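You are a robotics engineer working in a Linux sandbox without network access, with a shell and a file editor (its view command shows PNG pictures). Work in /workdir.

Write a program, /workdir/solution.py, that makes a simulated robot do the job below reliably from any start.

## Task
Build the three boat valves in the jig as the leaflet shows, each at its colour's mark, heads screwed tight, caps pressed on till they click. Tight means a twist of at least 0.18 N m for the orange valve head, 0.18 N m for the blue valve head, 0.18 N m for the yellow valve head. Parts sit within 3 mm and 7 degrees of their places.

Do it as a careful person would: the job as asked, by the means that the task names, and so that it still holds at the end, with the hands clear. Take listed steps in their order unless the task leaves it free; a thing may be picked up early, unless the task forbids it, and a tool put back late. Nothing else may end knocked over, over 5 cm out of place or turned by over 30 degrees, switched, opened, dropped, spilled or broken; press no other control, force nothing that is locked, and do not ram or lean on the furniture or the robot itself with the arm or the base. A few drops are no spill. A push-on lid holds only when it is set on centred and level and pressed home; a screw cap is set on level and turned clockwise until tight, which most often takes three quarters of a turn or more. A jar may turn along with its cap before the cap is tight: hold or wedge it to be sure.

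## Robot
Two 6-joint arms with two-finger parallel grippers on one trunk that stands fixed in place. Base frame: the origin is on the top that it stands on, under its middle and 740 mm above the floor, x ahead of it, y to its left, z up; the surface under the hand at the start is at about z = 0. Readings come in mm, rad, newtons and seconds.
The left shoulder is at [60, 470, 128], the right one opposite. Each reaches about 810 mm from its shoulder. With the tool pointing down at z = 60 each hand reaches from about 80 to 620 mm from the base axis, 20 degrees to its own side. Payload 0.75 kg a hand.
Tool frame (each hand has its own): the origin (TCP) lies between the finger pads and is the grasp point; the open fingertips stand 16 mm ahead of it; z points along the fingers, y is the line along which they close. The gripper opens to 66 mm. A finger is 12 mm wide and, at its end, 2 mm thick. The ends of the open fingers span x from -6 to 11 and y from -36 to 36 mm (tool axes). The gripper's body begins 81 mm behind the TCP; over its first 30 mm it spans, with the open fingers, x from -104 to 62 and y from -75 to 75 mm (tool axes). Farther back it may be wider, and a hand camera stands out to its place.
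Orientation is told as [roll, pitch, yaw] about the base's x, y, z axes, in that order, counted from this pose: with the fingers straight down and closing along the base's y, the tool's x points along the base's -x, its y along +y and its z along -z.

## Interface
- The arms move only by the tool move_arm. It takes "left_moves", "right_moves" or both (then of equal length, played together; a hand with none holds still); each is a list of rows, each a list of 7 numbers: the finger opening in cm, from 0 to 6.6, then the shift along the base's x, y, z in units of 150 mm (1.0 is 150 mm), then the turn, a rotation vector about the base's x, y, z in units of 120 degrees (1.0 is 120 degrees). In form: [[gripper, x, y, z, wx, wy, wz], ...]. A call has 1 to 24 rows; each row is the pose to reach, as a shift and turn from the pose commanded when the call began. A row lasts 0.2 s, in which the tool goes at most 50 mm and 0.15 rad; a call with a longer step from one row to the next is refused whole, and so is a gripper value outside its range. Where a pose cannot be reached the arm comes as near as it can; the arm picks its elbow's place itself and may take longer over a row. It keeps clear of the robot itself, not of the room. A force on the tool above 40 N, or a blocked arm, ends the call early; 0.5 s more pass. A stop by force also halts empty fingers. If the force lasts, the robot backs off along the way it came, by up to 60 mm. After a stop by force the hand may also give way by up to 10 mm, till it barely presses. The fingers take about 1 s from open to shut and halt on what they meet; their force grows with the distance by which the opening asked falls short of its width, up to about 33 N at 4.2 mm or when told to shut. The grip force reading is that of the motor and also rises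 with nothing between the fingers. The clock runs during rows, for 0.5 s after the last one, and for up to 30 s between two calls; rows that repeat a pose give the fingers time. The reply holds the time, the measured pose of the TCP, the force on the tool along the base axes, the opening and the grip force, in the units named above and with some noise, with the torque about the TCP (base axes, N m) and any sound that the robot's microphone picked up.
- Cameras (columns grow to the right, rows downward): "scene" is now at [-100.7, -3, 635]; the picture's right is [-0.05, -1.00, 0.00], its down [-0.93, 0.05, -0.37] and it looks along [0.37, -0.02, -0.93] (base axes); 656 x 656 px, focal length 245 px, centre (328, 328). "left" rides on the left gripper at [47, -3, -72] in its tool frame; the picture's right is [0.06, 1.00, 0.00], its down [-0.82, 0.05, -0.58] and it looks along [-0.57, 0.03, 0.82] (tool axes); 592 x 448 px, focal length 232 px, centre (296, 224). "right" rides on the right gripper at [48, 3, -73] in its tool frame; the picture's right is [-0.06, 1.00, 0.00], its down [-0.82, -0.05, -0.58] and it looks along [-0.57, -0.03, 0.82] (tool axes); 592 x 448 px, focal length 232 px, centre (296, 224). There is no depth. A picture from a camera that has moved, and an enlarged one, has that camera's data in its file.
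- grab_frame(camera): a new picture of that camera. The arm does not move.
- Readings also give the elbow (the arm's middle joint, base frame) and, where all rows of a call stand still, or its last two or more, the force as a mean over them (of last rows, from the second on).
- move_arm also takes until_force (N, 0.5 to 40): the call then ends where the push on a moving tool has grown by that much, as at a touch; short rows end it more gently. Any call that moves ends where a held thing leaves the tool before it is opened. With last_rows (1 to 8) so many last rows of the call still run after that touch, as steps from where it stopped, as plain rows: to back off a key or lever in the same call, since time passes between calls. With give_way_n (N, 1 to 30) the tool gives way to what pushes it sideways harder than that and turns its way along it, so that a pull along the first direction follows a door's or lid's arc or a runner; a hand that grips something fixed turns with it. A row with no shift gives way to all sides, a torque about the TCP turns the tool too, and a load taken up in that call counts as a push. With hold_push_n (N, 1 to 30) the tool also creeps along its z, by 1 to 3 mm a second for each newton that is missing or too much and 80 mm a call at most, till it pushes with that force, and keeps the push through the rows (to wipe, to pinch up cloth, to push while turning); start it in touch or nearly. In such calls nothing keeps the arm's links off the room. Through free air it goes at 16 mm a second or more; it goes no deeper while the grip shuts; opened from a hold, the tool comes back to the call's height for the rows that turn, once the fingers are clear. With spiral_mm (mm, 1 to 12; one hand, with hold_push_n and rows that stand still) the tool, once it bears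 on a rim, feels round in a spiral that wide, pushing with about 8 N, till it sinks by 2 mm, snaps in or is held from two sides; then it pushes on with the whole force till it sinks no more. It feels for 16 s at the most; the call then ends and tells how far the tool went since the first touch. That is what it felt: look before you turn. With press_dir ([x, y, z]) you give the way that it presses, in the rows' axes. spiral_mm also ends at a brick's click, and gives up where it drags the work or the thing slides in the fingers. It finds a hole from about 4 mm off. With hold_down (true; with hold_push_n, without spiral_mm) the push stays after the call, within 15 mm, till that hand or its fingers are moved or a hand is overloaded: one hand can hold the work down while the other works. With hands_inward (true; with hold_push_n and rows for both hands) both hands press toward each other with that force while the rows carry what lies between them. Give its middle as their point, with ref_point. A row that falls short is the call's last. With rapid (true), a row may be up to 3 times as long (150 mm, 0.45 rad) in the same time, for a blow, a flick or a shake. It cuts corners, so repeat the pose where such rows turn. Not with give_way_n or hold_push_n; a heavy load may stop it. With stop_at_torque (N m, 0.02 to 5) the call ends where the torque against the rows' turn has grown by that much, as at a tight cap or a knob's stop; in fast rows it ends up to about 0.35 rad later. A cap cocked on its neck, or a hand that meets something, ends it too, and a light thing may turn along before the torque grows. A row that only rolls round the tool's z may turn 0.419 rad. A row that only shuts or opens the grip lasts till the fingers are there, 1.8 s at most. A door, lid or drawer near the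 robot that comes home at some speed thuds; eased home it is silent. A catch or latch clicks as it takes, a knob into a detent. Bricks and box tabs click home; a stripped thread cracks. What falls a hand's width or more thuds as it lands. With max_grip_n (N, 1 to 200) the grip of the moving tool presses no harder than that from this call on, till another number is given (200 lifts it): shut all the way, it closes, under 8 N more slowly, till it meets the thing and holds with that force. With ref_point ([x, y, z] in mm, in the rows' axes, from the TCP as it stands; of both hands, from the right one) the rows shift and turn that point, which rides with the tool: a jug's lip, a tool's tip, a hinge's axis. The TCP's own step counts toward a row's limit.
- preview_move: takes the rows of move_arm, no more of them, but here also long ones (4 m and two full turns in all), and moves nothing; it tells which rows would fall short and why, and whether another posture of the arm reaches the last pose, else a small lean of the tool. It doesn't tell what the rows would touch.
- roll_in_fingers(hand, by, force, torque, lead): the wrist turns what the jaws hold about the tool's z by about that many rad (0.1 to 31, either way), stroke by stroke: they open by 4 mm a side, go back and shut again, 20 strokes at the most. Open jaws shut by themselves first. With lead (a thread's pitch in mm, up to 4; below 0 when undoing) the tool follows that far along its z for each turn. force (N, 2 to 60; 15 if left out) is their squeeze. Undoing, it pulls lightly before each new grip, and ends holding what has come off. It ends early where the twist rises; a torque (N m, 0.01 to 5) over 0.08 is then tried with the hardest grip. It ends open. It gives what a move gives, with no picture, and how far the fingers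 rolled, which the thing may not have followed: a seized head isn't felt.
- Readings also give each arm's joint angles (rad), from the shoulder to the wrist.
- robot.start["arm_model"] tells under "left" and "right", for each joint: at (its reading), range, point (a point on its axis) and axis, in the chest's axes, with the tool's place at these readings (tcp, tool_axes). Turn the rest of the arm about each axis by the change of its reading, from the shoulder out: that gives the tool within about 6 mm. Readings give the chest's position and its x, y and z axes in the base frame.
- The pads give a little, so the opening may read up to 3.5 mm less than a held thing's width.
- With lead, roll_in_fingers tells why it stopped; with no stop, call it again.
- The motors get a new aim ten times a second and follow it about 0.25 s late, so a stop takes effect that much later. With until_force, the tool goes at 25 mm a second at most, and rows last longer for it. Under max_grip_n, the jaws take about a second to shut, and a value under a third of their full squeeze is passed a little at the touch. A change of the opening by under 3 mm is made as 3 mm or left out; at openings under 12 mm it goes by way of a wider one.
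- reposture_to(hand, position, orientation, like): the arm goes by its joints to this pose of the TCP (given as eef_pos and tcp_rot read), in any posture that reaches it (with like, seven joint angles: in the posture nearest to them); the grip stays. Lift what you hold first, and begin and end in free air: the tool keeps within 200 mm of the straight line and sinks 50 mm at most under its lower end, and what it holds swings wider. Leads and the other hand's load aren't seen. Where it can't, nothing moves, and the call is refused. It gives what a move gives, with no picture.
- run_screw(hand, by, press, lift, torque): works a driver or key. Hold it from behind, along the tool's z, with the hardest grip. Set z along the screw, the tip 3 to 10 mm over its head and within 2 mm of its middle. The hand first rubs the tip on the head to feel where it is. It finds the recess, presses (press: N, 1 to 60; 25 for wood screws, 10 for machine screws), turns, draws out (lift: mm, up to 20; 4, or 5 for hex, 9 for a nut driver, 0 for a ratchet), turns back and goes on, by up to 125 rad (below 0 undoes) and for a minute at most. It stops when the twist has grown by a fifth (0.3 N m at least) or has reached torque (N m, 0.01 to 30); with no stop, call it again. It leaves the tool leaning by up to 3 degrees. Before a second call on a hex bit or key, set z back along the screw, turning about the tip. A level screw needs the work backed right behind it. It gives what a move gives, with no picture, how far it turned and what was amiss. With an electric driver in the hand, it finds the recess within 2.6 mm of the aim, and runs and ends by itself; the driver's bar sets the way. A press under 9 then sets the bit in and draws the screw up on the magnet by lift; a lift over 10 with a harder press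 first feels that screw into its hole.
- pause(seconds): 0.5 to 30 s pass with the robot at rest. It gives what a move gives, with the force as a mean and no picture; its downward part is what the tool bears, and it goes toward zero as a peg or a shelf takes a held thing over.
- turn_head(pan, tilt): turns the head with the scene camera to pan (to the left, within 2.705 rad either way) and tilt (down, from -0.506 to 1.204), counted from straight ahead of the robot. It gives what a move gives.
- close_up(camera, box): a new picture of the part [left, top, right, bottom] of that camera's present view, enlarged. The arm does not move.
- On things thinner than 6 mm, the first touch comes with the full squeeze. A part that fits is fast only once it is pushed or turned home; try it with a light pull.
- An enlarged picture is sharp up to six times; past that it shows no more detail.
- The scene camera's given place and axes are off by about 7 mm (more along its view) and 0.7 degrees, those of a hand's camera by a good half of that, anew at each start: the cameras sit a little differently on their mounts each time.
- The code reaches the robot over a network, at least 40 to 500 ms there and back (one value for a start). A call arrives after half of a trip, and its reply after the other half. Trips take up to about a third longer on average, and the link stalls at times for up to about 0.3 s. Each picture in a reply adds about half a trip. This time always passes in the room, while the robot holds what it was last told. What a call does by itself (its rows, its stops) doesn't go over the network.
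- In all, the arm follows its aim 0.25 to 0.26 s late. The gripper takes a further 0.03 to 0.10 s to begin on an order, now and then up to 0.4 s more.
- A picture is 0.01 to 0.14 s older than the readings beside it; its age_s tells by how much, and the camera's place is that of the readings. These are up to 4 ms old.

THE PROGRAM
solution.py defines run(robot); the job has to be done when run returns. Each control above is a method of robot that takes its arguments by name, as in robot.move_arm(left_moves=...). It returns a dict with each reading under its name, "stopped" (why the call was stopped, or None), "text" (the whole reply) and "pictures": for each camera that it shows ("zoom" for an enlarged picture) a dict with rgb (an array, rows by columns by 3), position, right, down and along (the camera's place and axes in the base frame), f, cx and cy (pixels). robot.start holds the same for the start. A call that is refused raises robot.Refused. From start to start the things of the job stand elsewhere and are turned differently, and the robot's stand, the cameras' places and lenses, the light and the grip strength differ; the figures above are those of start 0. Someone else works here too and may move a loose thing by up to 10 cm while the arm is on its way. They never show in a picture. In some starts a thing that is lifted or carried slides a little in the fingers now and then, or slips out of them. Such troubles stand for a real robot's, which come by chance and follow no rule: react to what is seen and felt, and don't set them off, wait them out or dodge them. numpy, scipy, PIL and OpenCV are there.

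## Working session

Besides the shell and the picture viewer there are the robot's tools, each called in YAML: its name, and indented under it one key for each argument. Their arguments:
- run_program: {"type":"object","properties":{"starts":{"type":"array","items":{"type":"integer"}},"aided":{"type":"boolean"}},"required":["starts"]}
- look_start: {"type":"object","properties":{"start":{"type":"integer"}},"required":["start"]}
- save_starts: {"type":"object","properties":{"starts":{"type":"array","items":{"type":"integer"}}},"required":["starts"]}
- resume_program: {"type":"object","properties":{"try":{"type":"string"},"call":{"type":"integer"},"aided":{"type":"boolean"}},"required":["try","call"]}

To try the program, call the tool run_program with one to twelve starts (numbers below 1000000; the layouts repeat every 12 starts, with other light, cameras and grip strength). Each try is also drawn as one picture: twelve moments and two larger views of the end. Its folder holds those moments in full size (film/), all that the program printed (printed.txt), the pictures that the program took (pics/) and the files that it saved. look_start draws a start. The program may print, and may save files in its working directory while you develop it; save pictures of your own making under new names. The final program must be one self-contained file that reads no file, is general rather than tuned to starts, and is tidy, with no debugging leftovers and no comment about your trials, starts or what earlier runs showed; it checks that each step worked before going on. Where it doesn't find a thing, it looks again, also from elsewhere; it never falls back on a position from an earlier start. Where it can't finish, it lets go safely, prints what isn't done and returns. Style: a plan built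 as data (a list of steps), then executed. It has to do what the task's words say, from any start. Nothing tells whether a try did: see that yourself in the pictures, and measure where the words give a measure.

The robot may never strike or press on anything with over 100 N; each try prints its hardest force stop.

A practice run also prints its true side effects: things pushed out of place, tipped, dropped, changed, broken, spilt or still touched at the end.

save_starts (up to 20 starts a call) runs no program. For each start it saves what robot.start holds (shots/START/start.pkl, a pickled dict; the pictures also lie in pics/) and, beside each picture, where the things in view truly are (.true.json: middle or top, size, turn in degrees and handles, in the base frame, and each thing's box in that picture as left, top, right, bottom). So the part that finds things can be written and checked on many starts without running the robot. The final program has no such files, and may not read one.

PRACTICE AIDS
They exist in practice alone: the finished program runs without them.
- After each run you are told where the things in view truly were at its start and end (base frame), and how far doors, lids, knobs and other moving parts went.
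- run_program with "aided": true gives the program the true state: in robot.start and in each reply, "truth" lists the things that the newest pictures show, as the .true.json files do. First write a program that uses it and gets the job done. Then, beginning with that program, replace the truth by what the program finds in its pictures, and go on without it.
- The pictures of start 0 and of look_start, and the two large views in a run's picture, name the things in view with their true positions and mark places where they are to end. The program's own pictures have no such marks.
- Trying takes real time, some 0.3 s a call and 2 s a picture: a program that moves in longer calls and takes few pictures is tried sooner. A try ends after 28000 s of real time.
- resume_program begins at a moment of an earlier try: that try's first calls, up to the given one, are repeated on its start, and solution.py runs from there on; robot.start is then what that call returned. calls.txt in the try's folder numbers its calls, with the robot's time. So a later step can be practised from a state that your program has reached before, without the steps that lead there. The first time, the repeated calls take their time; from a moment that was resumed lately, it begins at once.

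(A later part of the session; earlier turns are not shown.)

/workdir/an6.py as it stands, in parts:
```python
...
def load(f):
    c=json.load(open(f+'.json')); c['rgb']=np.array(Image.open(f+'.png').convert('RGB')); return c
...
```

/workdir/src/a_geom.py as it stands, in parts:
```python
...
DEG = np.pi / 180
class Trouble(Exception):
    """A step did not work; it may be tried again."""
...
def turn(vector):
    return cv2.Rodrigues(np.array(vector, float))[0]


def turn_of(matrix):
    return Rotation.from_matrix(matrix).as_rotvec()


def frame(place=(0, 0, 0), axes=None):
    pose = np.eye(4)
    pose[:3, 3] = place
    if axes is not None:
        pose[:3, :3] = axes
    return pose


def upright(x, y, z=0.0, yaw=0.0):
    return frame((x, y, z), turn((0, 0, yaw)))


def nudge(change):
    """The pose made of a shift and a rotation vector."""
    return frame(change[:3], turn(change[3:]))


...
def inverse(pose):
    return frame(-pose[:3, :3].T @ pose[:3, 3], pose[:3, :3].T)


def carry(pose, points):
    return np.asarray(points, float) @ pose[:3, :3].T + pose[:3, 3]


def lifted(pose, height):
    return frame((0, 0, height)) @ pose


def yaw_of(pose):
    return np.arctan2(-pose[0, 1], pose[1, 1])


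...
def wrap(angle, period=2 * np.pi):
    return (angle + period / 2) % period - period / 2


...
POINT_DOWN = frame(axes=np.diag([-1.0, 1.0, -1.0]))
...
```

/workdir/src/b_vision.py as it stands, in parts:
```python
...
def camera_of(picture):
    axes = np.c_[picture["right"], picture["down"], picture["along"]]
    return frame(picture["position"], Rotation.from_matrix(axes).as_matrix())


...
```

View /workdir/start0/pics/000_scene.png

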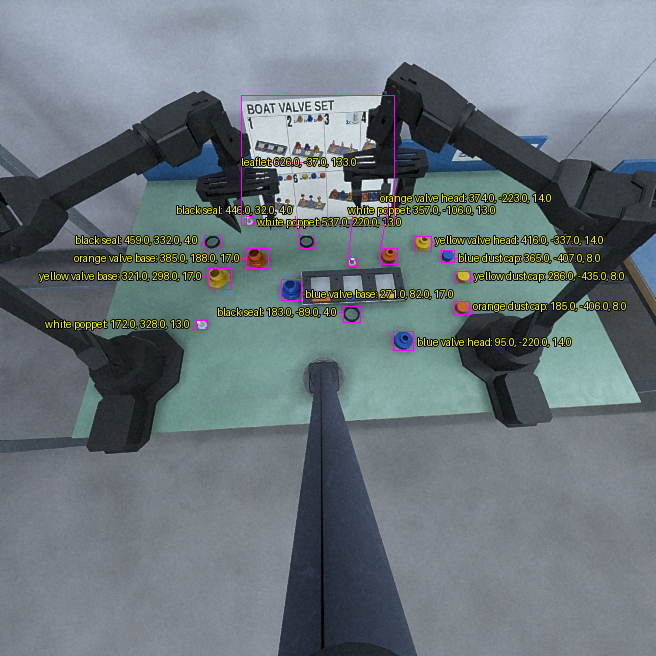

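```bash
cd /workdir && cat an4.py an5.py an6.py an7.py an8.py t_rect.py; cat runs/005_start1/calls.txt | head -30
```

```text
from kin import *
from scipy.optimize import least_squares
S=pickle.load(open('runs/005_start1/log.pkl','rb'))[0]
D=pickle.load(open('jigposes.pkl','rb'))
for side in('left','right'):
    K=Kin(S,side); V=[]
    for i,(cam,st,x,p) in enumerate(D):
        if cam!=side or i==6: continue
        q=np.array(st[side+'_joint angles'])[J]
        tp=np.array(st[side+'_eef_pos']); tR=Rot.from_euler('xyz',st[side+'_tcp_rot']).as_matrix()@DOWN
        Rc=np.c_[p['right'],p['down'],p['along']]
        _,_,_,A,P=K.fk(q,True)
        V.append((q,A,P,Rc,p['position'],Rot.from_rotvec(x[:3]).as_matrix(),x[3:],tp,tR))
    print('cam in tool',np.array([v[8].T@(v[4]-v[7]) for v in V]).std(0),np.array([v[8].T@(v[4]-v[7]) for v in V]).mean(0))
    for flex in(0,1):
        def res(z):
            out=[]; Rj=Rot.from_euler('z',z[0]).as_matrix(); tj=z[1:4]
            for q,A,P,Rc,pc,Rm,pm,tp,tR in V:
                dq=z[4:10].copy()
                if flex:
                    G=np.array([0,0,-1.]); 
                    # gravity moments from point masses at elbow, wrist and hand
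                    ms=[(P[2],1.0,2),(P[4],0.8,4),(tp-tR[:,2]*110,0.7,6)]
                    tau=np.array([sum(m*A[j]@np.cross(c-P[j],G) for c,m,k in ms if j<k) for j in range(6)])/1000
                    dq+=tau*np.r_[0,z[16],z[17],z[18],z[18],0]
                R=np.eye(3); t=np.zeros(3)
                for a,p,d in zip(A,P,dq):
                    Q=Rot.from_rotvec(a*d).as_matrix(); t=t+R@(p-Q@p); R=R@Q
                Rt=R@Rc@Rot.from_rotvec(z[10:13]).as_matrix(); pt=R@(pc+Rc@z[13:16])+t
                # compare where a point near the jig is seen
                X=tp-[0,0,60]; Xj=Rj.T@(X-tj)
                out+=list(Rt.T@(X-pt)-Rm.T@(Xj-pm))+list(Rot.from_matrix(Rt.T@Rj@Rm).as_rotvec()*100)
            return np.r_[out,z[4:10]/.05*.2,z[10:13]/.007*.2,z[13:16]/3*.2,z[16:]/.05*.2]
        z=np.zeros(19); z[:4]=[.022,272,0,0]
        o=least_squares(res,z); r=o.fun[:len(V)*6].reshape(-1,6); z=o.x
        print(side,flex,'jig',z[:4],'dq deg',np.degrees(z[4:10]),'cam',np.degrees(z[10:13]),z[13:16],'flex',z[16:]*1000,'\n rms',r.std(0),'max',abs(r).max(0))
from kin import *
import sys
from scipy.optimize import least_squares
L=pickle.load(open(sys.argv[1],'rb'))
for side in('left','right'):
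    K=Kin(L[0],side); X=[];Y=[];Js=[];Q=[];W_=[]
    for d in L:
        if d['tag']!='move' or d['side']!=side: continue
        s=side; q=np.array(d[s+'_joint angles'])[J]
        qr=K.ik(np.array(d[s+'_eef_pos']),Rot.from_euler('xyz',d[s+'_tcp_rot']).as_matrix()@DOWN,q)
        qc=K.ik(d['cp'],d['cR']@DOWN,q)
        Jc=K.fk(qr,True)[2]; W=np.r_[np.array(d[s+'_contact_force'])/1000,d[s+'_torque']]
        Ji=np.linalg.inv(Jc)
        X.append(qc-qr); Y.append(Jc[:3].T@W[:3]); Js.append(np.c_[Ji[:,:3],Ji[:,3:]@d['cR']]); Q.append(qr); W_.append(W*[1000,1000,1000,1,1,1])
    X=np.array(X);Y=np.array(Y);Js=np.array(Js);Q=np.array(Q);W_=np.array(W_)
    dq=np.diff(Q,axis=0); M=np.abs(dq)>.008; S=np.sign(dq)
    def res(z):
        lag=(X+Js@z[:6])[1:]
        return np.r_[((lag-S*z[6:12]-z[12:18])[M])*1000,z[12:18]*1000*[3,.1,.1,3,1,3]]
    o=least_squares(res,np.zeros(18),x_scale=np.r_[1,1,1,np.ones(15)*.001])
    print(side,'cmd0 offset',o.x[:3],o.x[3:6]*1000,'start rot',np.array(L[0][side+'_tcp_rot'])*1000,'b',o.x[6:12]*1000,'bias',o.x[12:]*1000,'rms',o.fun.std())
    lag=X+Js@o.x[:6]
    for j in range(6):
        print(j,'+',np.round(lag[1:][dq[:,j]>.008,j]*1000).astype(int),'-',np.round(lag[1:][dq[:,j]<-.008,j]*1000).astype(int),'tau fit',np.polyfit(lag[:,j],Y[:,j],1),np.corrcoef(lag[:,j],Y[:,j])[0,1].round(2))
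    if side=='left':
      for i in range(0,len(X),3): print(np.round(lag[i]*1000).astype(int),Y[i],W_[i])
from kin import *
import cv2, json
from PIL import Image
from scipy.optimize import least_squares
from scipy.ndimage import map_coordinates
def load(f):
    c=json.load(open(f+'.json')); c['rgb']=np.array(Image.open(f+'.png').convert('RGB')); return c
# hand-picked extreme points (in the 180-degree turned montage tiles): near point, far point of each circle along the axis line
P6='runs/006_start1/pics/'
PROF={
 'base':([(33,0),(33,5),(23.5,5),(22,6.5),(22,18),(17,18),(17,32.8),(15.8,34),(14.2,34),(13,32.8),(13,20),(0,20)],'006_zoom',(385,186,34)),
 'poppet':([(12,0),(12,4),(6,4),(6,24.5),(4.5,26),(0,26)],'010_zoom',(1001-592,70,26)),
 'seal':([(23.5,0),(23.5,7.2),(22.7,8),(19.7,8),(18.5,6.8),(18.5,1.2),(19.7,0)],'015_zoom',(1590-1184,203,8)),
 'head':([(24.2,0),(24.2,15),(23.3,16),(12.7,16),(12.7,26.5),(11.3,28),(8,28),(8,16)],'035_zoom',(288,570-448,28)),
 'cap':([(17.5,0),(17.5,14.5),(16,16),(0,16)],'040_zoom',(873-592,553-448,16))}
def proj(p,R,t,P):
    Q=P@R.T+t
    return np.c_[p['cx']+p['f']*Q[:,0]/Q[:,2],p['cy']+p['f']*Q[:,1]/Q[:,2]]
def inside(prof,P):
    poly=np.array(list(prof)+([(0,0)] if prof[-1][0]==0 else [(prof[-1][0],0)]),np.float32)
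    r=np.hypot(P[...,0],P[...,1]); z=P[...,2]; c=np.zeros(r.shape,bool)
    for (a,b),(d,e) in zip(poly,np.roll(poly,-1,0)):
        if b!=e: c^=((b>z)!=(e>z))&(r<a+(z-b)*(d-a)/(e-b))
    return c
def at(img,uv): return np.stack([map_coordinates(img[...,k],[uv[...,1]-.5,uv[...,0]-.5],order=1,mode='nearest') for k in range(3)],-1)
out=[]
for name,(prof,f,(u,v,z)) in PROF.items():
    p=load(P6+f); prof=np.array(prof,float); u=592-u; v=448-v
    img=cv2.GaussianBlur(p['rgb'].astype(np.float32),(0,0),1.2)
    Rc=np.c_[p['right'],p['down'],p['along']]
    R=Rc.T@Rot.from_rotvec(-np.radians([3.6,1.8,0] if name in('base','poppet','seal') else [1.2,1.6,0])).as_matrix()
    d=np.array([(u-p['cx'])/p['f'],(v-p['cy'])/p['f'],1]); dw=R.T@d
    t=d*(z-p['position'][2]-(-2 if name in('base','poppet','seal') else 9))/dw[2]-R[:,2]*z
    ph=np.linspace(0,2*np.pi,90,endpoint=False)
    idx=np.array([i for i in range(len(prof)) if prof[i,0]>0 for _ in ph]); PH=np.tile(ph,len(idx)//len(ph))
    def pts(pr): return np.c_[pr[idx,0]*np.cos(PH),pr[idx,0]*np.sin(PH),pr[idx,1]]
    T=np.c_[-np.sin(PH),np.cos(PH),0*PH]; prof0=prof.copy()
    for rng in(20,14,14,10,10,9,9,9,4,4,3,3,3):
        P=pts(prof); C=-R.T@t; D=C-P; D/=np.linalg.norm(D,axis=1)[:,None]
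        vis=~inside(prof,P[:,None]+D[:,None]*np.arange(.5,50,.5)[None,:,None]).any(1)
        if name=='base': vis&=~((idx<2)&(abs(P[:,0]*np.cos(np.radians(141))+P[:,1]*np.sin(np.radians(141)))>26))
        uu=proj(p,R,t,P); tt=proj(p,R,t,P+T*.01)-uu; tt/=np.linalg.norm(tt,axis=1)[:,None]; n=np.c_[tt[:,1],-tt[:,0]]
        s=np.arange(-rng,rng+.01,.25); uv=uu[:,None]+n[:,None]*s[None,:,None]
        g=np.linalg.norm(at(img,uv+n[:,None]*.7)-at(img,uv-n[:,None]*.7),axis=-1)
        i=(g*np.exp(-.5*(s/rng)**2)).argmax(1); gm=g[np.arange(len(i)),i]; ok=vis&(i>0)&(i<len(s)-1)&(gm>4)&(uu[:,0]>3)&(uu[:,0]<589)&(uu[:,1]>3)&(uu[:,1]<445)
        um=uu+n*s[i][:,None]; w=np.minimum(gm/20,1)
        def res(x):
            pr=prof0+x[5:].reshape(-1,2)
            r=(((proj(p,R@Rot.from_rotvec([x[0],x[1],0]).as_matrix(),t+x[2:5],pts(pr))-um)*n).sum(1)*w)[ok]
            W=np.full(prof.shape,1. if rng<9 else 30); W[0]=30; W[prof0[:,1]==prof0[:,1].max(),1]=30
            if name=='head': W[0,0]=1
            dv=np.diff(prof0,axis=0)==0
            return np.r_[r/np.sqrt(1+(r/(rng/4))**2)**.5,((pr-prof0)*W).ravel(),np.diff(pr,axis=0)[dv]*30]
        x=least_squares(res,np.r_[np.zeros(5),(prof-prof0).ravel()]).x
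        R=R@Rot.from_rotvec([x[0],x[1],0]).as_matrix(); t=t+x[2:5]; prof=prof0+x[5:].reshape(-1,2)
    print(name,np.round(prof,1).tolist(),'cam',-R.T@t)
    im=cv2.resize(p['rgb'],None,fx=1.5,fy=1.5)
    for a in proj(p,R,t,pts(prof))[vis]: cv2.circle(im,(int(a[0]*1.5*16-8),int(a[1]*1.5*16-8)),14,(255,0,255),-1,cv2.LINE_AA,4)
    c=proj(p,R,t,np.array([[0,0,prof[:,1].max()/2]]))[0]*1.5; im=(255*(im/255.)**(.5 if name=='seal' else 1)).astype(np.uint8); x0=int(np.clip(c[0]-300,0,288)); y0=int(np.clip(c[1]-270,0,132))
    out.append(im[y0:y0+540,x0:x0+600][::-1,::-1])
out.append(out[0]*0)
Image.fromarray(np.hstack(out[:3])).save('pics/m.png')
from kin import *
import cv2
from PIL import Image
from scipy.optimize import least_squares
from scipy.ndimage import map_coordinates
def mount(st,side,p):
    tp=np.array(st[side+'_eef_pos']); tR=Rot.from_euler('xyz',st[side+'_tcp_rot']).as_matrix()@DOWN
    return Rot.from_matrix(tR.T@np.c_[p['right'],p['down'],p['along']]).as_matrix(),tR.T@(p['position']-tp)
V=[];M=[]
for i in range(12):
    st=pickle.load(open(f'shots/{i}/start.pkl','rb'))
    for side in('left','right'):
        p=st['pictures'][side]; M.append(mount(st,side,p)); V.append(dict(p=p,w=66,m=len(M)-1))
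        if i<4: print(i,side,M[-1][1],p['f'],np.degrees(Rot.from_matrix(M[-1][0]).as_rotvec()))
for f in('runs/005_start1/log.pkl','runs/006_start1/log.pkl'):
    L=[d for d in pickle.load(open(f,'rb')) if d['tag']=='pic']
    for d in (L[-4:-1] if '005' in f else L[6:10]):
        V.append(dict(p=list(d['pictures'].values())[0],w=d['state']['left_grip_width'],m=2))
def at(img,uv): return map_coordinates(img,[uv[...,1]-.5,uv[...,0]-.5],order=1,mode='nearest')
def model(g,w):
    c1=np.array([g[0],w/2+g[1],g[2]]); c2=np.array([g[3],w/2+g[4],g[5]]); a=np.array([g[6],g[7],-1]); b=np.array([g[8],g[9],-1])
    P=[];T=[]
    for s in np.linspace(4,30,12): P.append(c1+[0,g[10],0]+a*s); T.append(-a)
    for s in np.linspace(.2,.8,8): P.append(c1+(c2-c1)*s); T.append(c2-c1)
    for s in np.linspace(4,30,12): P.append(c2+b*s); T.append(b)
    P=np.array(P);T=np.array(T)
    return np.r_[P,P*[1,-1,1]],np.r_[T,-T*[1,-1,1]]
def proj(p,m,x,P):
    Q=(P-m[1]-x[:3])@(m[0]@Rot.from_rotvec(x[3:]).as_matrix())
    return np.c_[p['cx']+p['f']*Q[:,0]/Q[:,2],p['cy']+p['f']*Q[:,1]/Q[:,2]]
g=np.array([6,0,16,-6,0,16,.25,.5,-.25,0.02,1.]); X=np.zeros((len(M),6))
for v in V: v['img']=cv2.GaussianBlur(v['p']['rgb'].astype(np.float32).max(2),(0,0),.8)
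for it,rng in enumerate((22,18,14,10,8,5,3,2,2)):
    for v in V:
        P,T=model(g,v['w']); m=M[v['m']]; x=X[v['m']]; u=proj(v['p'],m,x,P); t=proj(v['p'],m,x,P+T*1e-3)-u; t/=np.linalg.norm(t,axis=1)[:,None]; n=np.c_[-t[:,1],t[:,0]]
        k=v['p']['f']/232; s=np.arange(-rng*k,rng*k+.01,.25); uv=u[:,None]+n[:,None]*s[None,:,None]
        gr=(at(v['img'],uv+n[:,None]*.5)-at(v['img'],uv-n[:,None]*.5))*(at(v['img'],uv-n[:,None]*2.5)<80)
        i=gr.argmax(1); v['ok']=(i>0)&(i<len(s)-1)&(gr.max(1)>15)&(u[:,0]>3)&(u[:,0]<589)&(u[:,1]<445); v['n']=n; v['u']=u+n*s[i][:,None]
    def res(z):
        gg=z[:11]; XX=z[11:].reshape(-1,6); out=[(((proj(v['p'],M[v['m']],XX[v['m']],model(gg,v['w'])[0])-v['u'])*v['n']).sum(1))[v['ok']]/(v['p']['f']/232) for v in V]
        r=np.concatenate(out); r=r/(1+(r/(rng/5))**2)**.25
        return np.r_[r/.5,(XX/[3,3,3,.005,.005,.005]).ravel(),(gg-[6,0,16,-6,0,16,.25,.5,-.25,0.02,1.])/([1,.3,1,1,.3,1,.3,.3,.3,.3,1] if it<4 else 10)]
    o=least_squares(res,np.r_[g,X.ravel()],max_nfev=6); g=o.x[:11]; X=o.x[11:].reshape(-1,6)
print('g',np.round(g,3).tolist(),'rms',np.sqrt(np.mean(o.fun[:-11-X.size]**2))*.5,[int(v['ok'].sum()) for v in V]); print(np.c_[X[:,:3],np.degrees(X[:,3:])][:8],X[:,:3].std(0))
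v=V[2]; im=v['p']['rgb'].copy()
for a in proj(v['p'],M[2],X[2],model(g,66)[0]): cv2.circle(im,(int(a[0]),int(a[1])),1,(255,0,255),-1)
Image.fromarray(im).save('pics/m.png')
from kin import *
for f in('runs/005_start1/log.pkl','runs/006_start1/log.pkl'):
  for d in pickle.load(open(f,'rb')):
    if d['tag']!='pic' or d['cam']!='left': continue
    st=d['state']; p=list(d['pictures'].values())[0]; side='left'
    tp=np.array(st[side+'_eef_pos']); tR=Rot.from_euler('xyz',st[side+'_tcp_rot']).as_matrix()@DOWN
    print(tp,p['position'],tR.T@(p['position']-tp),np.degrees(Rot.from_matrix(tR.T@np.c_[p['right'],p['down'],p['along']]).as_rotvec()),p['along']*1000)
import pickle, json, time
from PIL import Image
exec(open('src/a_geom.py').read()+open('src/b_vision.py').read())
o=[]
for i in (1,7,8,9):
    st=pickle.load(open(f'shots/{i}/start.pkl','rb')); p=st['pictures']['scene']
    s=Shot(p,camera_of(p)); X,Y=np.meshgrid(np.arange(1000,-200,-2.),np.arange(750,-750,-2.),indexing='ij')
    im=s.sample(s.rgb,s.project(np.stack([X,Y,0*X],-1))).astype(np.uint8)
    for x in range(0,1000,100): im[(1000-x)//2,::4]=(255,0,0)
    for y in range(-700,701,100): im[::4,(750-y)//2]=(255,0,0)
    o.append(im)
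Image.fromarray(np.vstack([np.hstack(o[:2]),np.hstack(o[2:])])).save('pics/m.png')
1 2.6 s move_arm
2 4.7 s move_arm
3 6.0 s move_arm
4 7.3 s move_arm
5 8.7 s move_arm
6 9.5 s move_arm
7 10.4 s move_arm
8 11.3 s move_arm
9 12.2 s move_arm
10 13.0 s move_arm
11 13.9 s move_arm
12 14.8 s move_arm
13 15.7 s move_arm
14 16.6 s move_arm
15 17.4 s move_arm
16 18.3 s move_arm
17 19.2 s move_arm
18 20.1 s move_arm
19 21.0 s move_arm
20 21.9 s move_arm
21 22.8 s move_arm
22 23.6 s move_arm
23 24.6 s move_arm
24 25.4 s move_arm
25 26.5 s move_arm
26 27.4 s move_arm
27 28.2 s move_arm
28 29.2 s move_arm
29 30.1 s move_arm
30 31.0 s move_arm
```

```bash
cd /workdir && python3 an5.py 2>&1 | head -90; python3 - <<'E'
import pickle,json
st=pickle.load(open('shots/0/start.pkl','rb'))
print(st.keys())
print(json.dumps(st['arm_model']['left']))
print(st['text'])
E
```

```text
Traceback (most recent call last):
  File "/workdir/an5.py", line 4, in <module>
    L=pickle.load(open(sys.argv[1],'rb'))
                       ~~~~~~~~^^^
IndexError: list index out of range
dict_keys(['stopped', 'text', 'time', 'left_eef_pos', 'left_tcp_rot', 'left_contact_force', 'left_torque', 'left_grip_width', 'left_grip_force', 'left_joint angles', 'left_elbow', 'right_eef_pos', 'right_tcp_rot', 'right_contact_force', 'right_torque', 'right_grip_width', 'right_grip_force', 'right_joint angles', 'right_elbow', 'chest position', 'chest axes', 'head pan, tilt', 'pictures', 'arm_model'])
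{"at": [0.8985, 0.23405, 0.0, 1.31161, 0.0014, 1.61181, 0.89204], "range": [[-3.05433, 3.05433], [-1.81514, 1.22173], [0.0, 0.0], [0.03491, 3.10669], [-3.05433, 3.05433], [-1.8326, 2.19911], [-3.05433, 3.05433]], "point": [[60.0, 470.0, -48.0], [60.0, 470.0, 0.0], [60.0, 470.0, 0.0], [139.4, 370.2, 278.0], [263.9, 213.8, 283.1], [326.2, 135.6, 285.6], [325.1, 136.8, 180.9]], "axis": [[0.0, 0.0, -1.0], [0.7823, 0.6228, 0.0], [0.0, 0.0, 0.0], [0.7823, 0.6228, 0.0], [-0.6226, 0.7821, -0.0252], [0.7824, 0.6228, -0.0015], [0.011, -0.0115, 0.9999]], "slides": [false, false, false, false, false, false, false], "tcp": [324.1, 137.9, 85.9], "tool_axes": [[-0.9999, 0.0055, 0.0103], [0.0057, 0.9999, 0.0114], [-0.0102, 0.0115, -0.9999]]}
time: 0.0
left_eef_pos: [323.9, 138.0, 213.9]
left_tcp_rot: [0.012, 0.01, -0.005]
left_contact_force: [0.4, 0.9, 0.7]
left_torque: [-0.01, 0.01, 0.0]
left_grip_width: 66.0
left_grip_force: 0.1
left_joint angles: [0.899, 0.234, 0.0, 1.311, 0.002, 1.611, 0.892]
left_elbow: [139.0, 370.0, 405.9]
right_eef_pos: [326.8, -132.7, 241.6]
right_tcp_rot: [-0.012, 0.011, 0.003]
right_contact_force: [0.2, -0.7, 0.4]
right_torque: [0.01, -0.04, 0.02]
right_grip_width: 66.0
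right_grip_force: 0.0
right_joint angles: [0.902, 0.264, 0.0, 1.175, 0.002, 1.719, 0.897]
right_elbow: [143.9, -362.9, 402.0]
chest position: [0.0, -0.1, 128.1]
chest axes: [[1.0, -0.0002, 0.0], [0.0002, 1.0, 0.0], [0.0, 0.0, 1.0]]
head pan, tilt: [-0.051, 1.194]
```

```bash
cd /workdir && python3 an5.py runs/005_start1/log.pkl 2>&1 | cut -c1-260 | head -90; python3 - <<'E'
import pickle,json
L=pickle.load(open('runs/005_start1/log.pkl','rb'))
print(len(L))
for d in L[1:4]: print(d['text'][-600:]); print('--')
E
```

```text
left cmd0 offset [-0.19 -0.67  4.76] [-12.88 -13.78  -2.46] start rot [ 9. 12. -3.] b [ 0.95 12.25  7.31  2.36  4.55  2.76] bias [  1.58 -14.39  -6.76  -1.1   -2.31   0.06] rms 3.759755070294381
0 + [5 3 5 4] - [-1  2  1  5  0  5] tau fit [-4.98 -0.01] -0.07
1 + [-5 -1 -3  0 -3  0] - [-26 -27 -35 -35 -25 -20 -19] tau fit [-4.4   0.05] -0.08
2 + [  2   2  -2  -1   4   1   3   6   3   0 -14] - [ -9 -11 -13 -19 -16 -25  -5] tau fit [-133.32   -0.8 ] -0.84
3 + [-1  2 -1  1  0] - [-5 -7] tau fit [-1.73 -0.01] -0.05
4 + [ 1  4  2  7  0 -1  1] - [ -9  -5  -7  -8  -5  -9 -13   0] tau fit [46.31  0.03] 0.28
5 + [ 1 -2  3  1  3  8  7] - [ 2 -4 -4 -2 -7 -5 -2 -2  0] tau fit [ 0.02 -0.  ] 0.31
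[  4  -1 -16  -3  -9   1] [0.14 0.01 1.36 0.06 1.02 0.  ] [-2.6   4.4   0.3   0.11  0.06  0.  ]
[  5  -3 -13  -4  -7   1] [-0.08  0.06  1.06 -0.03  0.77  0.  ] [-1.6   3.5   0.1   0.09  0.05  0.  ]
[  5 -14   4   0  -8   2] [-0.05 -0.64 -1.15 -0.02 -0.57 -0.  ] [ 1.4  -2.5   1.2   0.02 -0.01 -0.01]
[ -4 -21 -13  -2  -4  -3] [-0.16  0.6   0.38 -0.07  0.01 -0.  ] [ 0.3   0.2  -1.3   0.   -0.02  0.  ]
[  4 -19  -4  -3 -10  -1] [-0.25  0.07 -0.59 -0.1  -0.48 -0.  ] [ 1.6  -1.9  -0.3   0.1   0.06 -0.04]
[ -2 -28   1   4  -1  -7] [ 0.02  0.19 -1.45  0.01 -1.19 -0.  ] [ 2.7  -5.3  -0.8  -0.06 -0.03 -0.01]
[ -3 -30   2   4 -14  -5] [ 0.21  0.47 -0.44  0.09 -0.56 -0.  ] [ 0.9  -2.7  -1.2   0.07  0.02  0.  ]
[  2 -24  -2   1  -3   1] [ 0.25  0.13 -0.85  0.11 -0.71 -0.  ] [ 1.1  -3.4  -0.5  -0.14 -0.08 -0.01]
[-3  2 -2  2 -5 -1] [-0.39 -1.08 -0.82 -0.16 -0.12 -0.  ] [ 1.   -0.1   2.3   0.14  0.02  0.  ]
[ -1 -13   3  -4 -12   4] [ 0.47 -0.16 -0.23  0.2  -0.1  -0.  ] [-0.7  -0.9   0.3   0.04  0.05  0.01]
[  3 -27 -13  -2   1  -3] [-0.45  0.99  0.49 -0.2  -0.13 -0.  ] [ 1.2   0.   -2.3  -0.09 -0.09  0.04]
[  3  -3 -16  -4   2   1] [0.2  1.32 2.53 0.08 1.95 0.  ] [-4.    8.9  -1.5  -0.15 -0.06 -0.03]
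[  5 -35   3  -5  -9   3] [ 0.22 -0.31 -1.58  0.08 -1.21 -0.  ] [ 2.1  -5.7  -0.1   0.1   0.03  0.01]
[ -2 -34   1   2  -5  -5] [ 0.16  0.46 -0.94  0.06 -1.03 -0.  ] [ 1.8  -4.8  -1.5  -0.1  -0.06  0.02]
[  0 -20   0   1  -1  -2] [ 0.22  0.33 -1.1   0.11 -0.92 -0.  ] [ 1.8  -4.3  -0.8  -0.11 -0.11 -0.01]
[  6 -10  -5   2  -2   1] [-0.04 -0.02 -0.2  -0.03 -0.12 -0.  ] [ 0.6   0.    0.3  -0.04 -0.01 -0.01]
right cmd0 offset [-1.59  0.82  8.27] [ 19.31 -14.19   5.46] start rot [-14.  10.   2.] b [ 0.37 10.11  5.49  4.12  2.59  3.07] bias [  2.09 -16.54  -4.19  -0.19  -5.22   0.03] rms 3.2330933703662192
0 + [4 4 4 3 6] - [2 5 3 5] tau fit [12.67 -0.09] 0.08
1 + [ -1  -5 -10  -7  -9] - [-30 -35 -31 -25 -24 -15] tau fit [6.46 0.44] 0.1
2 + [ 5  4 -2  0  2  6 -5] - [-14  -6  -7 -16  -8  -8  -8] tau fit [-174.48   -0.5 ] -0.83
3 + [3 2 5 4] - [ -2  -2 -10] tau fit [ 7.55 -0.02] 0.3
4 + [-6 -3  1 -4 -5 -2 -4 -1 -3] - [-11 -10  -8  -5  -5 -10] tau fit [127.34   0.68] 0.4
5 + [2 2 3 4 6 3] - [-4 -3 -5 -4 -1 -4  0] tau fit [0.09 0.  ] 0.42
98
orce: 0.1
left_joint angles: [0.703, 0.101, 0.0, 1.491, -0.002, 1.566, 0.702]
left_elbow: [128.0, 411.8, 420.1]
right_eef_pos: [322.0, -400.7, 245.4]
right_tcp_rot: [0.007, 0.0, -0.003]
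right_contact_force: [3.1, 0.7, 2.5]
right_torque: [0.03, -0.18, -0.03]
right_grip_width: 66.0
right_grip_force: 0.0
right_joint angles: [0.255, -0.291, 0.0, 1.82, 0.007, 1.611, 0.257]
right_elbow: [32.1, -476.9, 432.0]
right joints allow a turn about the tool's z of: [2.793, -3.316]
chest position: [-0.1, -0.2, 128.1]
chest axes: [[1.0, 0.0, 0.0], [0.0, 1.0, 0.0], [0.0, 0.0, 1.0]]
head pan, tilt: [0.01, 1.094]
--
force: 0.1
left_joint angles: [1.096, 0.387, 0.0, 1.468, -0.002, 1.295, 1.098]
left_elbow: [137.0, 319.8, 383.2]
right_eef_pos: [321.5, -400.8, 245.4]
right_tcp_rot: [0.007, 0.002, -0.002]
right_contact_force: [3.3, 0.2, 0.7]
right_torque: [0.0, -0.11, 0.04]
right_grip_width: 66.0
right_grip_force: 0.1
right_joint angles: [0.255, -0.293, 0.0, 1.822, 0.007, 1.613, 0.257]
right_elbow: [31.1, -476.9, 432.0]
left joints allow a turn about the tool's z of: [4.014, -1.92]
chest position: [-0.1, -0.2, 128.1]
chest axes: [[1.0, 0.0, 0.0], [0.0, 1.0, 0.0], [0.0, 0.0, 1.0]]
head pan, tilt: [0.01, 1.094]
--
6, 0.389, 0.0, 1.464, -0.002, 1.295, 1.1]
left_elbow: [137.0, 319.8, 383.2]
right_eef_pos: [321.3, -400.8, 245.3]
right_tcp_rot: [0.007, 0.002, -0.002]
right_contact_force: [2.6, 0.7, 0.1]
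right_mean force: [2.7, 0.93, 1.39]
right_torque: [-0.05, -0.09, 0.0]
right_grip_width: 66.0
right_grip_force: 0.0
right_joint angles: [0.255, -0.293, 0.0, 1.822, 0.007, 1.613, 0.257]
right_elbow: [31.1, -476.9, 432.0]
left joints allow a turn about the tool's z of: [4.014, -1.92]
chest position: [-0.1, -0.2, 128.1]
chest axes: [[1.0, 0.0, 0.0], [0.0, 1.0, 0.0], [0.0, 0.0, 1.0]]
head pan, tilt: [0.01, 1.094]
--
```

```bash
cd /workdir && cat > src/c_arm.py <<'E'


# ------------------------------------------------------------------ one arm

JOINTS = [0, 1, 3, 4, 5, 6]
OPEN = 66.0
PLAY = np.array([3.0, 11.0, 7.0, 3.0, 4.0, 3.0]) / 1000        # half the lag that friction can hold
SAG = np.array([0.0, -14.0, -6.0, 0.0, -2.0, 0.0]) / 1000      # the lag that the arm's weight causes
STIFFNESS = np.array([43.0, 265.0, 227.0, 10.4, 37.0, 10.4]) * 1000
SMALLEST_TURN = np.array([0.4, 0.4, 0.5, 1.0, 0.8, 2.0]) / 1000
STRAIGHTEST_ELBOW = 0.5


def between(one, other, share):
    axes = turn(share * turn_of(other[:3, :3] @ one[:3, :3].T)) @ one[:3, :3]
    return frame(one[:3, 3] + share * (other[:3, 3] - one[:3, 3]), axes)


def gap(one, other):
    """The shift and the turn, in base axes, from one pose to the other."""
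    return np.r_[other[:3, 3] - one[:3, 3], turn_of(other[:3, :3] @ one[:3, :3].T)]


class Arm:
    """An arm's kinematics, corrected by calibration, and moves that allow for its joints' friction."""

    def __init__(self, robot, side):
        self.robot, self.side = robot, side
        model, chest = robot.start["arm_model"][side], np.array(robot.start["chest position"])
        self.zero, self.limits = np.array(model["at"])[JOINTS], np.array(model["range"])[JOINTS]
        self.pivots, axes = np.array(model["point"])[JOINTS] + chest, np.array(model["axis"])[JOINTS]
        self.axes = axes / np.linalg.norm(axes, axis=1)[:, None]
        self.rest = frame(model["tcp"] + chest, Rotation.from_matrix(np.transpose(model["tool_axes"])).as_matrix())
        self.shoulder = self.pivots[0, :2]
        self.offsets, self.mount_error = np.zeros(6), np.zeros(6)
        self.opening, self.play, self.preload = OPEN, PLAY.copy(), np.zeros(6)
        self.note(robot.start)
        self.aim = self.joints + SAG / 2
        self.mount = inverse(self.forward(self.joints)) @ camera_of(robot.start["pictures"][side])

    def chain(self, joints):
        """The tool's pose and its Jacobian."""
        axes, place, columns = np.eye(3), np.zeros(3), []
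        for axis, pivot, angle in zip(self.axes, self.pivots, joints - self.zero):
            columns.append((axes @ axis, axes @ pivot + place))
            step = turn(axis * angle)
            axes, place = axes @ step, place + axes @ (pivot - step @ pivot)
        pose = frame(place, axes) @ self.rest
        spins, pivots = np.moveaxis(columns, 1, 0)
        return pose, np.c_[np.cross(spins, pose[:3, 3] - pivots), spins].T

    def forward(self, joints):
        return self.chain(joints)[0]

    def solve(self, pose, joints):
        """The joint angles near the given ones that give a pose, or None."""
        for _ in range(20):
            now, jacobian = self.chain(joints)
            step = np.linalg.lstsq(jacobian, gap(now, pose), rcond=None)[0]
            joints = joints + step / max(1.0, np.abs(step).max() / 0.4)
            if np.abs(step).max() < 1e-4:
                return joints
        return None

    def posture_for(self, tool):
        """The joint readings that truly put the tool at a pose, or None where that is out of easy reach."""
        def bearing(pose):
            return np.arctan2(*(carry(pose, (0, 0, -200))[:2] - self.shoulder)[::-1])
        swing = wrap(bearing(tool) - bearing(self.rest))
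        roll = yaw_of(tool) - yaw_of(self.rest) - swing
        guess = self.zero + (swing * self.axes[0, 2], 0, 0, 0, 0, roll * self.axes[5, 2])
        joints = self.solve(tool, guess)
        if joints is None:
            return None
        joints = wrap(joints - self.offsets)
        within = (joints > self.limits[:, 0] + 0.12) & (joints < self.limits[:, 1] - 0.12)
        return joints if within.all() and joints[2] > STRAIGHTEST_ELBOW and joints[4] > 0.3 else None

    def note(self, reply):
        self.reply = reply
        axes = Rotation.from_euler("xyz", self.reading("tcp_rot")).as_matrix()
        rough = self.reading("joint angles")[JOINTS]
        exact = self.solve(frame(self.reading("eef_pos"), axes) @ POINT_DOWN, rough)
        self.joints = rough if exact is None or np.abs(exact - rough).max() > 0.02 else exact

    def reading(self, name):
        return np.array(self.reply[f"{self.side}_{name}"], float)

    @property
    def tool(self):
        return self.forward(self.joints + self.offsets)

    @property
    def width(self):
        return float(self.reading("grip_width"))

    def eye(self, joints):
        return self.forward(joints + self.offsets) @ self.mount @ nudge(self.mount_error)

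    def send(self, aims, **options):
        """Plays joint aims as rows. Returns why the move was stopped, if it was."""
        for first in range(0, len(aims), 20):
            origin = self.forward(self.aim)
            rows = [[self.opening / 10, *(gap(origin, self.forward(aim)) / np.repeat([150, 120 * DEG], 3))]
                    for aim in aims[first:first + 20]]
            self.aim = aims[first:first + 20][-1]
            self.note(self.robot.move_arm(**{f"{self.side}_moves": np.array(rows).tolist()}, **options))
            if self.reply["stopped"]:
                self.aim, self.preload = self.joints + SAG, np.zeros(6)
                return self.reply["stopped"]
        return None

    def follow(self, postures, pace=30.0, rests=1, **options):
        """Goes through joint postures at up to pace mm a row. Each joint's aim leads it by the
        lag that its friction holds, which is learnt from the misses."""
        lag, before = self.aim - self.joints - self.preload, self.preload
        aims, last, preload = [self.aim], self.joints, self.preload
        for posture in postures:
            moving = np.abs(posture - last) > SMALLEST_TURN
            preload = np.where(moving, np.sign(posture - last) * self.play, preload)
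            posture = np.where(moving, posture, last)
            start, end = last + lag + preload, posture + lag + preload
            size = np.abs(self.chain(last)[1] @ (posture - last)).reshape(2, 3)
            size = np.maximum(size, np.abs(self.chain(posture)[1] @ (posture - last)).reshape(2, 3))
            count = int(max(np.linalg.norm(size, axis=1) / (pace, 0.1))) + 1
            aims += [start + (end - start) * (k + 1) / count for k in range(count)]
            last = posture
        short = np.abs(last - self.joints).max() < 0.08
        self.preload = preload
        stopped = self.send(aims[1:] + aims[-1:] * rests, **options)
        if short and not stopped:
            reversed_ = before * preload < 0
            self.play += 0.25 * reversed_ * np.sign(preload) * (last - self.joints)
            self.play = np.clip(self.play, 0.3 * PLAY, 2 * PLAY)
            self.preload = np.sign(preload) * self.play
        return stopped

    def slide(self, goal, **options):
        """Moves the tool along a straight line."""
        start, joints, postures = self.tool, self.joints + self.offsets, []
        count = int(np.linalg.norm(gap(start, goal)[:3]) / 25) + 1
        for k in range(count):
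            joints = self.solve(between(start, goal, (k + 1) / count), joints)
            if joints is None:
                raise Trouble(f"the {self.side} hand cannot reach there")
            postures.append(joints - self.offsets)
        return self.follow(postures, **options)
E
cat > src/z_dev.py <<'E'


# ---- development wrapper
import pickle, time
np.set_printoptions(precision=2, suppress=True, linewidth=190)
LOG = []
class Logged:
    def __init__(s, robot):
        s.r = robot; s.start = robot.start; s.Refused = robot.Refused; s.n = 0; s.truth = robot.start.get('truth'); s.last = robot.start
    def __getattr__(s, name):
        def call(**kw):
            r = getattr(s.r, name)(**kw); s.n += 1
            if 'truth' in r: s.truth = r['truth']
            if 'time' in r: s.last = r
            LOG.append(dict(n=s.n, call=name, args=kw, reply={k: v for k, v in r.items() if k != 'pictures'}))
            return r
        return call
def dump():
    pickle.dump(LOG, open('log.pkl', 'wb'))
E
cat > exp.py <<'E'
def run(robot):
    robot = Logged(robot); rng = np.random.default_rng(0); D=[]
    for side, sg in (('left', 1), ('right', -1)):
        A = Arm(robot, side)
        for x, y, yaw in ((250, 60, 0), (250, 330, 1.0), (380, 120, -1.)):
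            G = upright(x, sg*y, 70, sg*yaw) @ POINT_DOWN
            A.follow([A.posture_for(lifted(G, 60))]); print(side, 'swing', gap(A.tool, lifted(G, 60))*[1,1,1,57,57,57])
            def go(g, tag, **kw):
                q0, a0, p0 = A.joints, A.aim, A.preload; qt = A.posture_for(g)
                A.slide(g, **kw); print(tag, gap(A.tool, g)*[1,1,1,57,57,57], 'want', (qt-q0)*1000, 'miss', (qt-A.joints)*1000)
                D.append((side, tag, q0, a0, A.aim, A.joints))
            for h in (30, 14, 6, 0): go(lifted(G, h), 'down%2d' % h)
            q = A.joints; A.note(robot.pause(seconds=3)); print('creep', gap(A.forward(q), A.tool)*[1,1,1,57,57,57], (A.joints-q)*1000)
            for k in range(2):
                G = frame(rng.normal(0, 2, 3)) @ G
                for i in range(3): go(G, 'fix%d  ' % i)
            print('play', A.play*1000)
            A.slide(lifted(G, 80))
        A.follow([A.posture_for(upright(320, sg*470, 240) @ POINT_DOWN)])
    pickle.dump(D, open('D.pkl', 'wb')); dump()
E
cat src/a_geom.py src/b_vision.py src/c_arm.py src/z_dev.py exp.py > solution.py && python3 - <<'E'
import pickle
exec(open('solution.py').read())
class R: start=pickle.load(open('shots/0/start.pkl','rb'))
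for side,sg in (('left',1),('right',-1)):
    A=Arm(R,side); print(A.axes, A.joints-A.zero)
    t=time.time()
    for x,y,yaw in ((250,60,0),(250,330,1.),(380,120,-1.),(320,470,0),(500,100,0),(0,200,3),(150,600,2)): print(A.posture_for(upright(x,sg*y,70,sg*yaw)@POINT_DOWN))
    print(time.time()-t)
E
```

```text
[[ 0.    0.   -1.  ]
 [ 0.78  0.62  0.  ]
 [ 0.78  0.62  0.  ]
 [-0.62  0.78 -0.03]
 [ 0.78  0.62 -0.  ]
 [ 0.01 -0.01  1.  ]] [ 0. -0.  0. -0. -0.  0.]
[1.14 0.41 1.54 0.   1.19 1.14]
[ 0.63 -0.25  2.4   0.    0.99  1.63]
[ 0.83  0.48  1.43 -0.    1.24 -0.17]
[-0.   -0.17  2.32 -0.    0.99 -0.  ]
[0.7  0.92 0.62 0.   1.6  0.7 ]
[ 1.79 -0.11  2.26 -0.    1.   -1.49]
[-0.97 -0.54  2.62  0.    1.06  1.03]
0.008025169372558594
[[ 0.    0.    1.  ]
 [-0.78  0.62  0.  ]
 [-0.78  0.62  0.  ]
 [ 0.62  0.78  0.13]
 [-0.78  0.62  0.  ]
 [-0.01 -0.01 -1.  ]] [-0.  0. -0.  0.  0.  0.]
[1.14 0.41 1.54 0.   1.19 1.14]
[ 0.64 -0.25  2.39  0.    0.99  1.63]
[ 0.83  0.48  1.42 -0.    1.24 -0.17]
[ 0.   -0.17  2.32 -0.    0.99 -0.  ]
[0.7  0.92 0.62 0.   1.6  0.7 ]
[ 1.79 -0.11  2.26 -0.    1.   -1.49]
[-0.97 -0.54  2.62  0.    1.06  1.03]
0.008645296096801758
```

run_program:
  starts: [1]

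```text
start 1: the program ran to its end; ended at 130 s after 82 calls; force stops 0; side effects: none; picture: runs/007_start1/film.png
truly, at the start (base frame, mm): orange valve base middle [181.0, 94.0, 17.0], turned 12.0 degrees; white poppet middle [413.0, 131.0, 13.0], turned -43.0 degrees; black seal middle [360.0, 285.0, 4.0], turned 55.0 degrees; blue valve base middle [532.0, 446.0, 17.0], turned 129.0 degrees; white poppet middle [431.0, 204.0, 13.0], turned -2.0 degrees; black seal middle [375.0, 47.0, 4.0], turned -4.0 degrees; yellow valve base middle [227.0, 264.0, 17.0], turned 141.0 degrees; white poppet middle [343.0, 401.0, 13.0], turned -50.0 degrees; black seal middle [265.0, 361.0, 4.0], turned -143.0 degrees; orange valve head middle [381.0, -145.0, 14.0], turned -168.0 degrees; orange dust cap middle [251.0, -276.0, 8.0], turned 128.0 degrees; blue valve head middle [112.0, -260.0, 14.0], turned 113.0 degrees; blue dust cap middle [320.0, -331.0, 8.0], turned 118.0 degrees; yellow valve head middle [168.0, -182.0, 14.0], turned -100.0 degrees; yellow dust cap middle [159.0, -347.0, 8.0], turned -61.0 degrees; leaflet middle [630.0, -6.0, 133.0], turned -91.0 degrees
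truly, at the end (base frame, mm): orange valve base middle [181.0, 94.0, 17.0], turned 12.0 degrees; white poppet middle [413.0, 131.0, 13.0], turned -43.0 degrees; black seal middle [360.0, 285.0, 4.0], turned 55.0 degrees; blue valve base middle [532.0, 446.0, 17.0], turned 129.0 degrees; white poppet middle [431.0, 204.0, 13.0], turned -2.0 degrees; black seal middle [375.0, 47.0, 4.0], turned -4.0 degrees; yellow valve base middle [227.0, 264.0, 17.0], turned 141.0 degrees; white poppet middle [343.0, 401.0, 13.0], turned -50.0 degrees; black seal middle [265.0, 361.0, 4.0], turned -143.0 degrees; orange valve head middle [381.0, -145.0, 14.0], turned -168.0 degrees; orange dust cap middle [251.0, -276.0, 8.0], turned 128.0 degrees; blue valve head middle [112.0, -260.0, 14.0], turned 113.0 degrees; blue dust cap middle [320.0, -331.0, 8.0], turned 118.0 degrees; yellow valve head middle [168.0, -182.0, 14.0], turned -100.0 degrees; yellow dust cap middle [159.0, -347.0, 8.0], turned -61.0 degrees
  4.97  13.85   9.21  -2.19 -20.93   1.11] miss [ 1.53  1.99  1.71  2.69  0.17 -1.93]
creep [-0.9  -0.5  -0.5  -0.06  0.1   0.11] [ 0.44 -1.02  2.93  0.16  0.07 -1.64]
fix0   [ 1.11  0.59  1.11  0.31 -0.27  0.  ] want [-2.78 11.58 -3.41  2.54 -6.3  -4.17] miss [-2.07 -3.1  -1.52  1.87 -2.48 -3.11]
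fix1   [-0.79 -0.81 -2.39 -0.34  0.53  0.11] want [-2.07 -3.1  -1.52  1.87 -2.48 -3.11] miss [-1.37  8.86  1.09  0.84  1.03 -3.83]
fix2   [ 0.21 -0.01 -0.49 -0.1  -0.06 -0.51] want [-1.37  8.86  1.09  0.84  1.03 -3.83] miss [ 1.12  1.69  0.34 -2.39 -1.94 11.44]
fix0   [-1.04  0.17 -1.15 -0.21  0.34  0.57] want [ 2.6  -6.13  5.98 -2.39  0.24 12.92] miss [ 2.77  4.77  0.08  0.58  2.14 -7.54]
fix1   [ 0.16  0.17  1.85  0.3  -0.15 -0.23] want [ 2.77  4.77  0.08  0.58  2.14 -7.54] miss [-2.11 -6.85 -0.95  3.23  2.63  0.1 ]
fix2   [ 0.66  0.07  0.25  0.31 -0.27  0.  ] want [-2.11 -6.85 -0.95  3.23  2.63  0.1 ] miss [-2.73 -3.42  2.19  1.84 -5.88 -3.75]
play [3.18 7.44 4.64 2.08 1.2  1.51]
right swing [ 1.1  -0.1   5.2  -0.04 -1.12  0.  ]
down30 [-0.7  -0.2  -1.7  -0.28 -0.02 -0.  ] want [  4.47  11.74  65.34 -15.19 -89.89   6.86] miss [ 2.33  1.68  3.1  -3.75 -1.35  3.24]
down14 [-0.3   0.4  -0.1  -0.   -0.   -0.11] want [  2.33  16.66  33.84  -3.75 -47.08   3.25] miss [ 1.04  0.41 -0.33  0.   -0.08  3.03]
down 6 [ 0.6  -0.1   0.2  -0.1   0.06 -0.11] want [  1.04   8.75  13.79   0.   -22.54   3.04] miss [-0.93  2.18 -4.33 -0.36  4.12  1.18]
down 0 [ 0.    0.5   0.7   0.32  0.07 -0.  ] want [ -0.93   8.8    5.73  -0.36 -12.55   1.18] miss [-1.23 -1.73  0.41  4.87 -1.96 -2.81]
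creep [-0.1  -0.4  -0.8  -0.05  0.03 -0.11] [-0.35  0.37  2.2  -0.17 -1.58  1.72]
fix0   [ 0.28 -1.12  1.88  0.15 -0.3   0.11] want [ 1.67 -7.2   7.86  5.05 -4.93 -1.97] miss [-1.12 -7.78  6.36 -2.27 -4.   -2.39]
fix1   [-0.32  0.18  2.18  0.1  -0.27  0.11] want [-1.12 -7.78  6.36 -2.27 -4.   -2.39] miss [ 1.73 -5.66  1.75 -2.43 -0.53  0.52]
fix2   [ 0.08 -0.12  0.98 -0.03 -0.25 -0.23] want [ 1.73 -5.66  1.75 -2.43 -0.53  0.52] miss [ 1.23 -2.96  1.47 -3.8  -1.17  6.47]
fix0   [ 0.66  1.01  0.09  0.12  0.19 -0.23] want [ 0.15 -0.35 -5.4  -3.8   3.09  5.39] miss [-1.26  4.25 -7.42  4.18  3.85  1.37]
fix1   [-0.44  0.91 -0.21 -0.19  0.12  0.28] want [-1.26  4.25 -7.42  4.18  3.85  1.37] miss [ 2.26  4.05 -6.03 -0.7   5.93 -2.51]
fix2   [-0.04 -1.29 -2.71 -0.3   0.06 -0.11] want [ 2.26  4.05 -6.03 -0.7   5.93 -2.51] miss [-0.59  2.82  4.82 -2.97 -3.05  2.37]
play [ 2.37 10.39  6.5   1.95  2.16  1.13]
```

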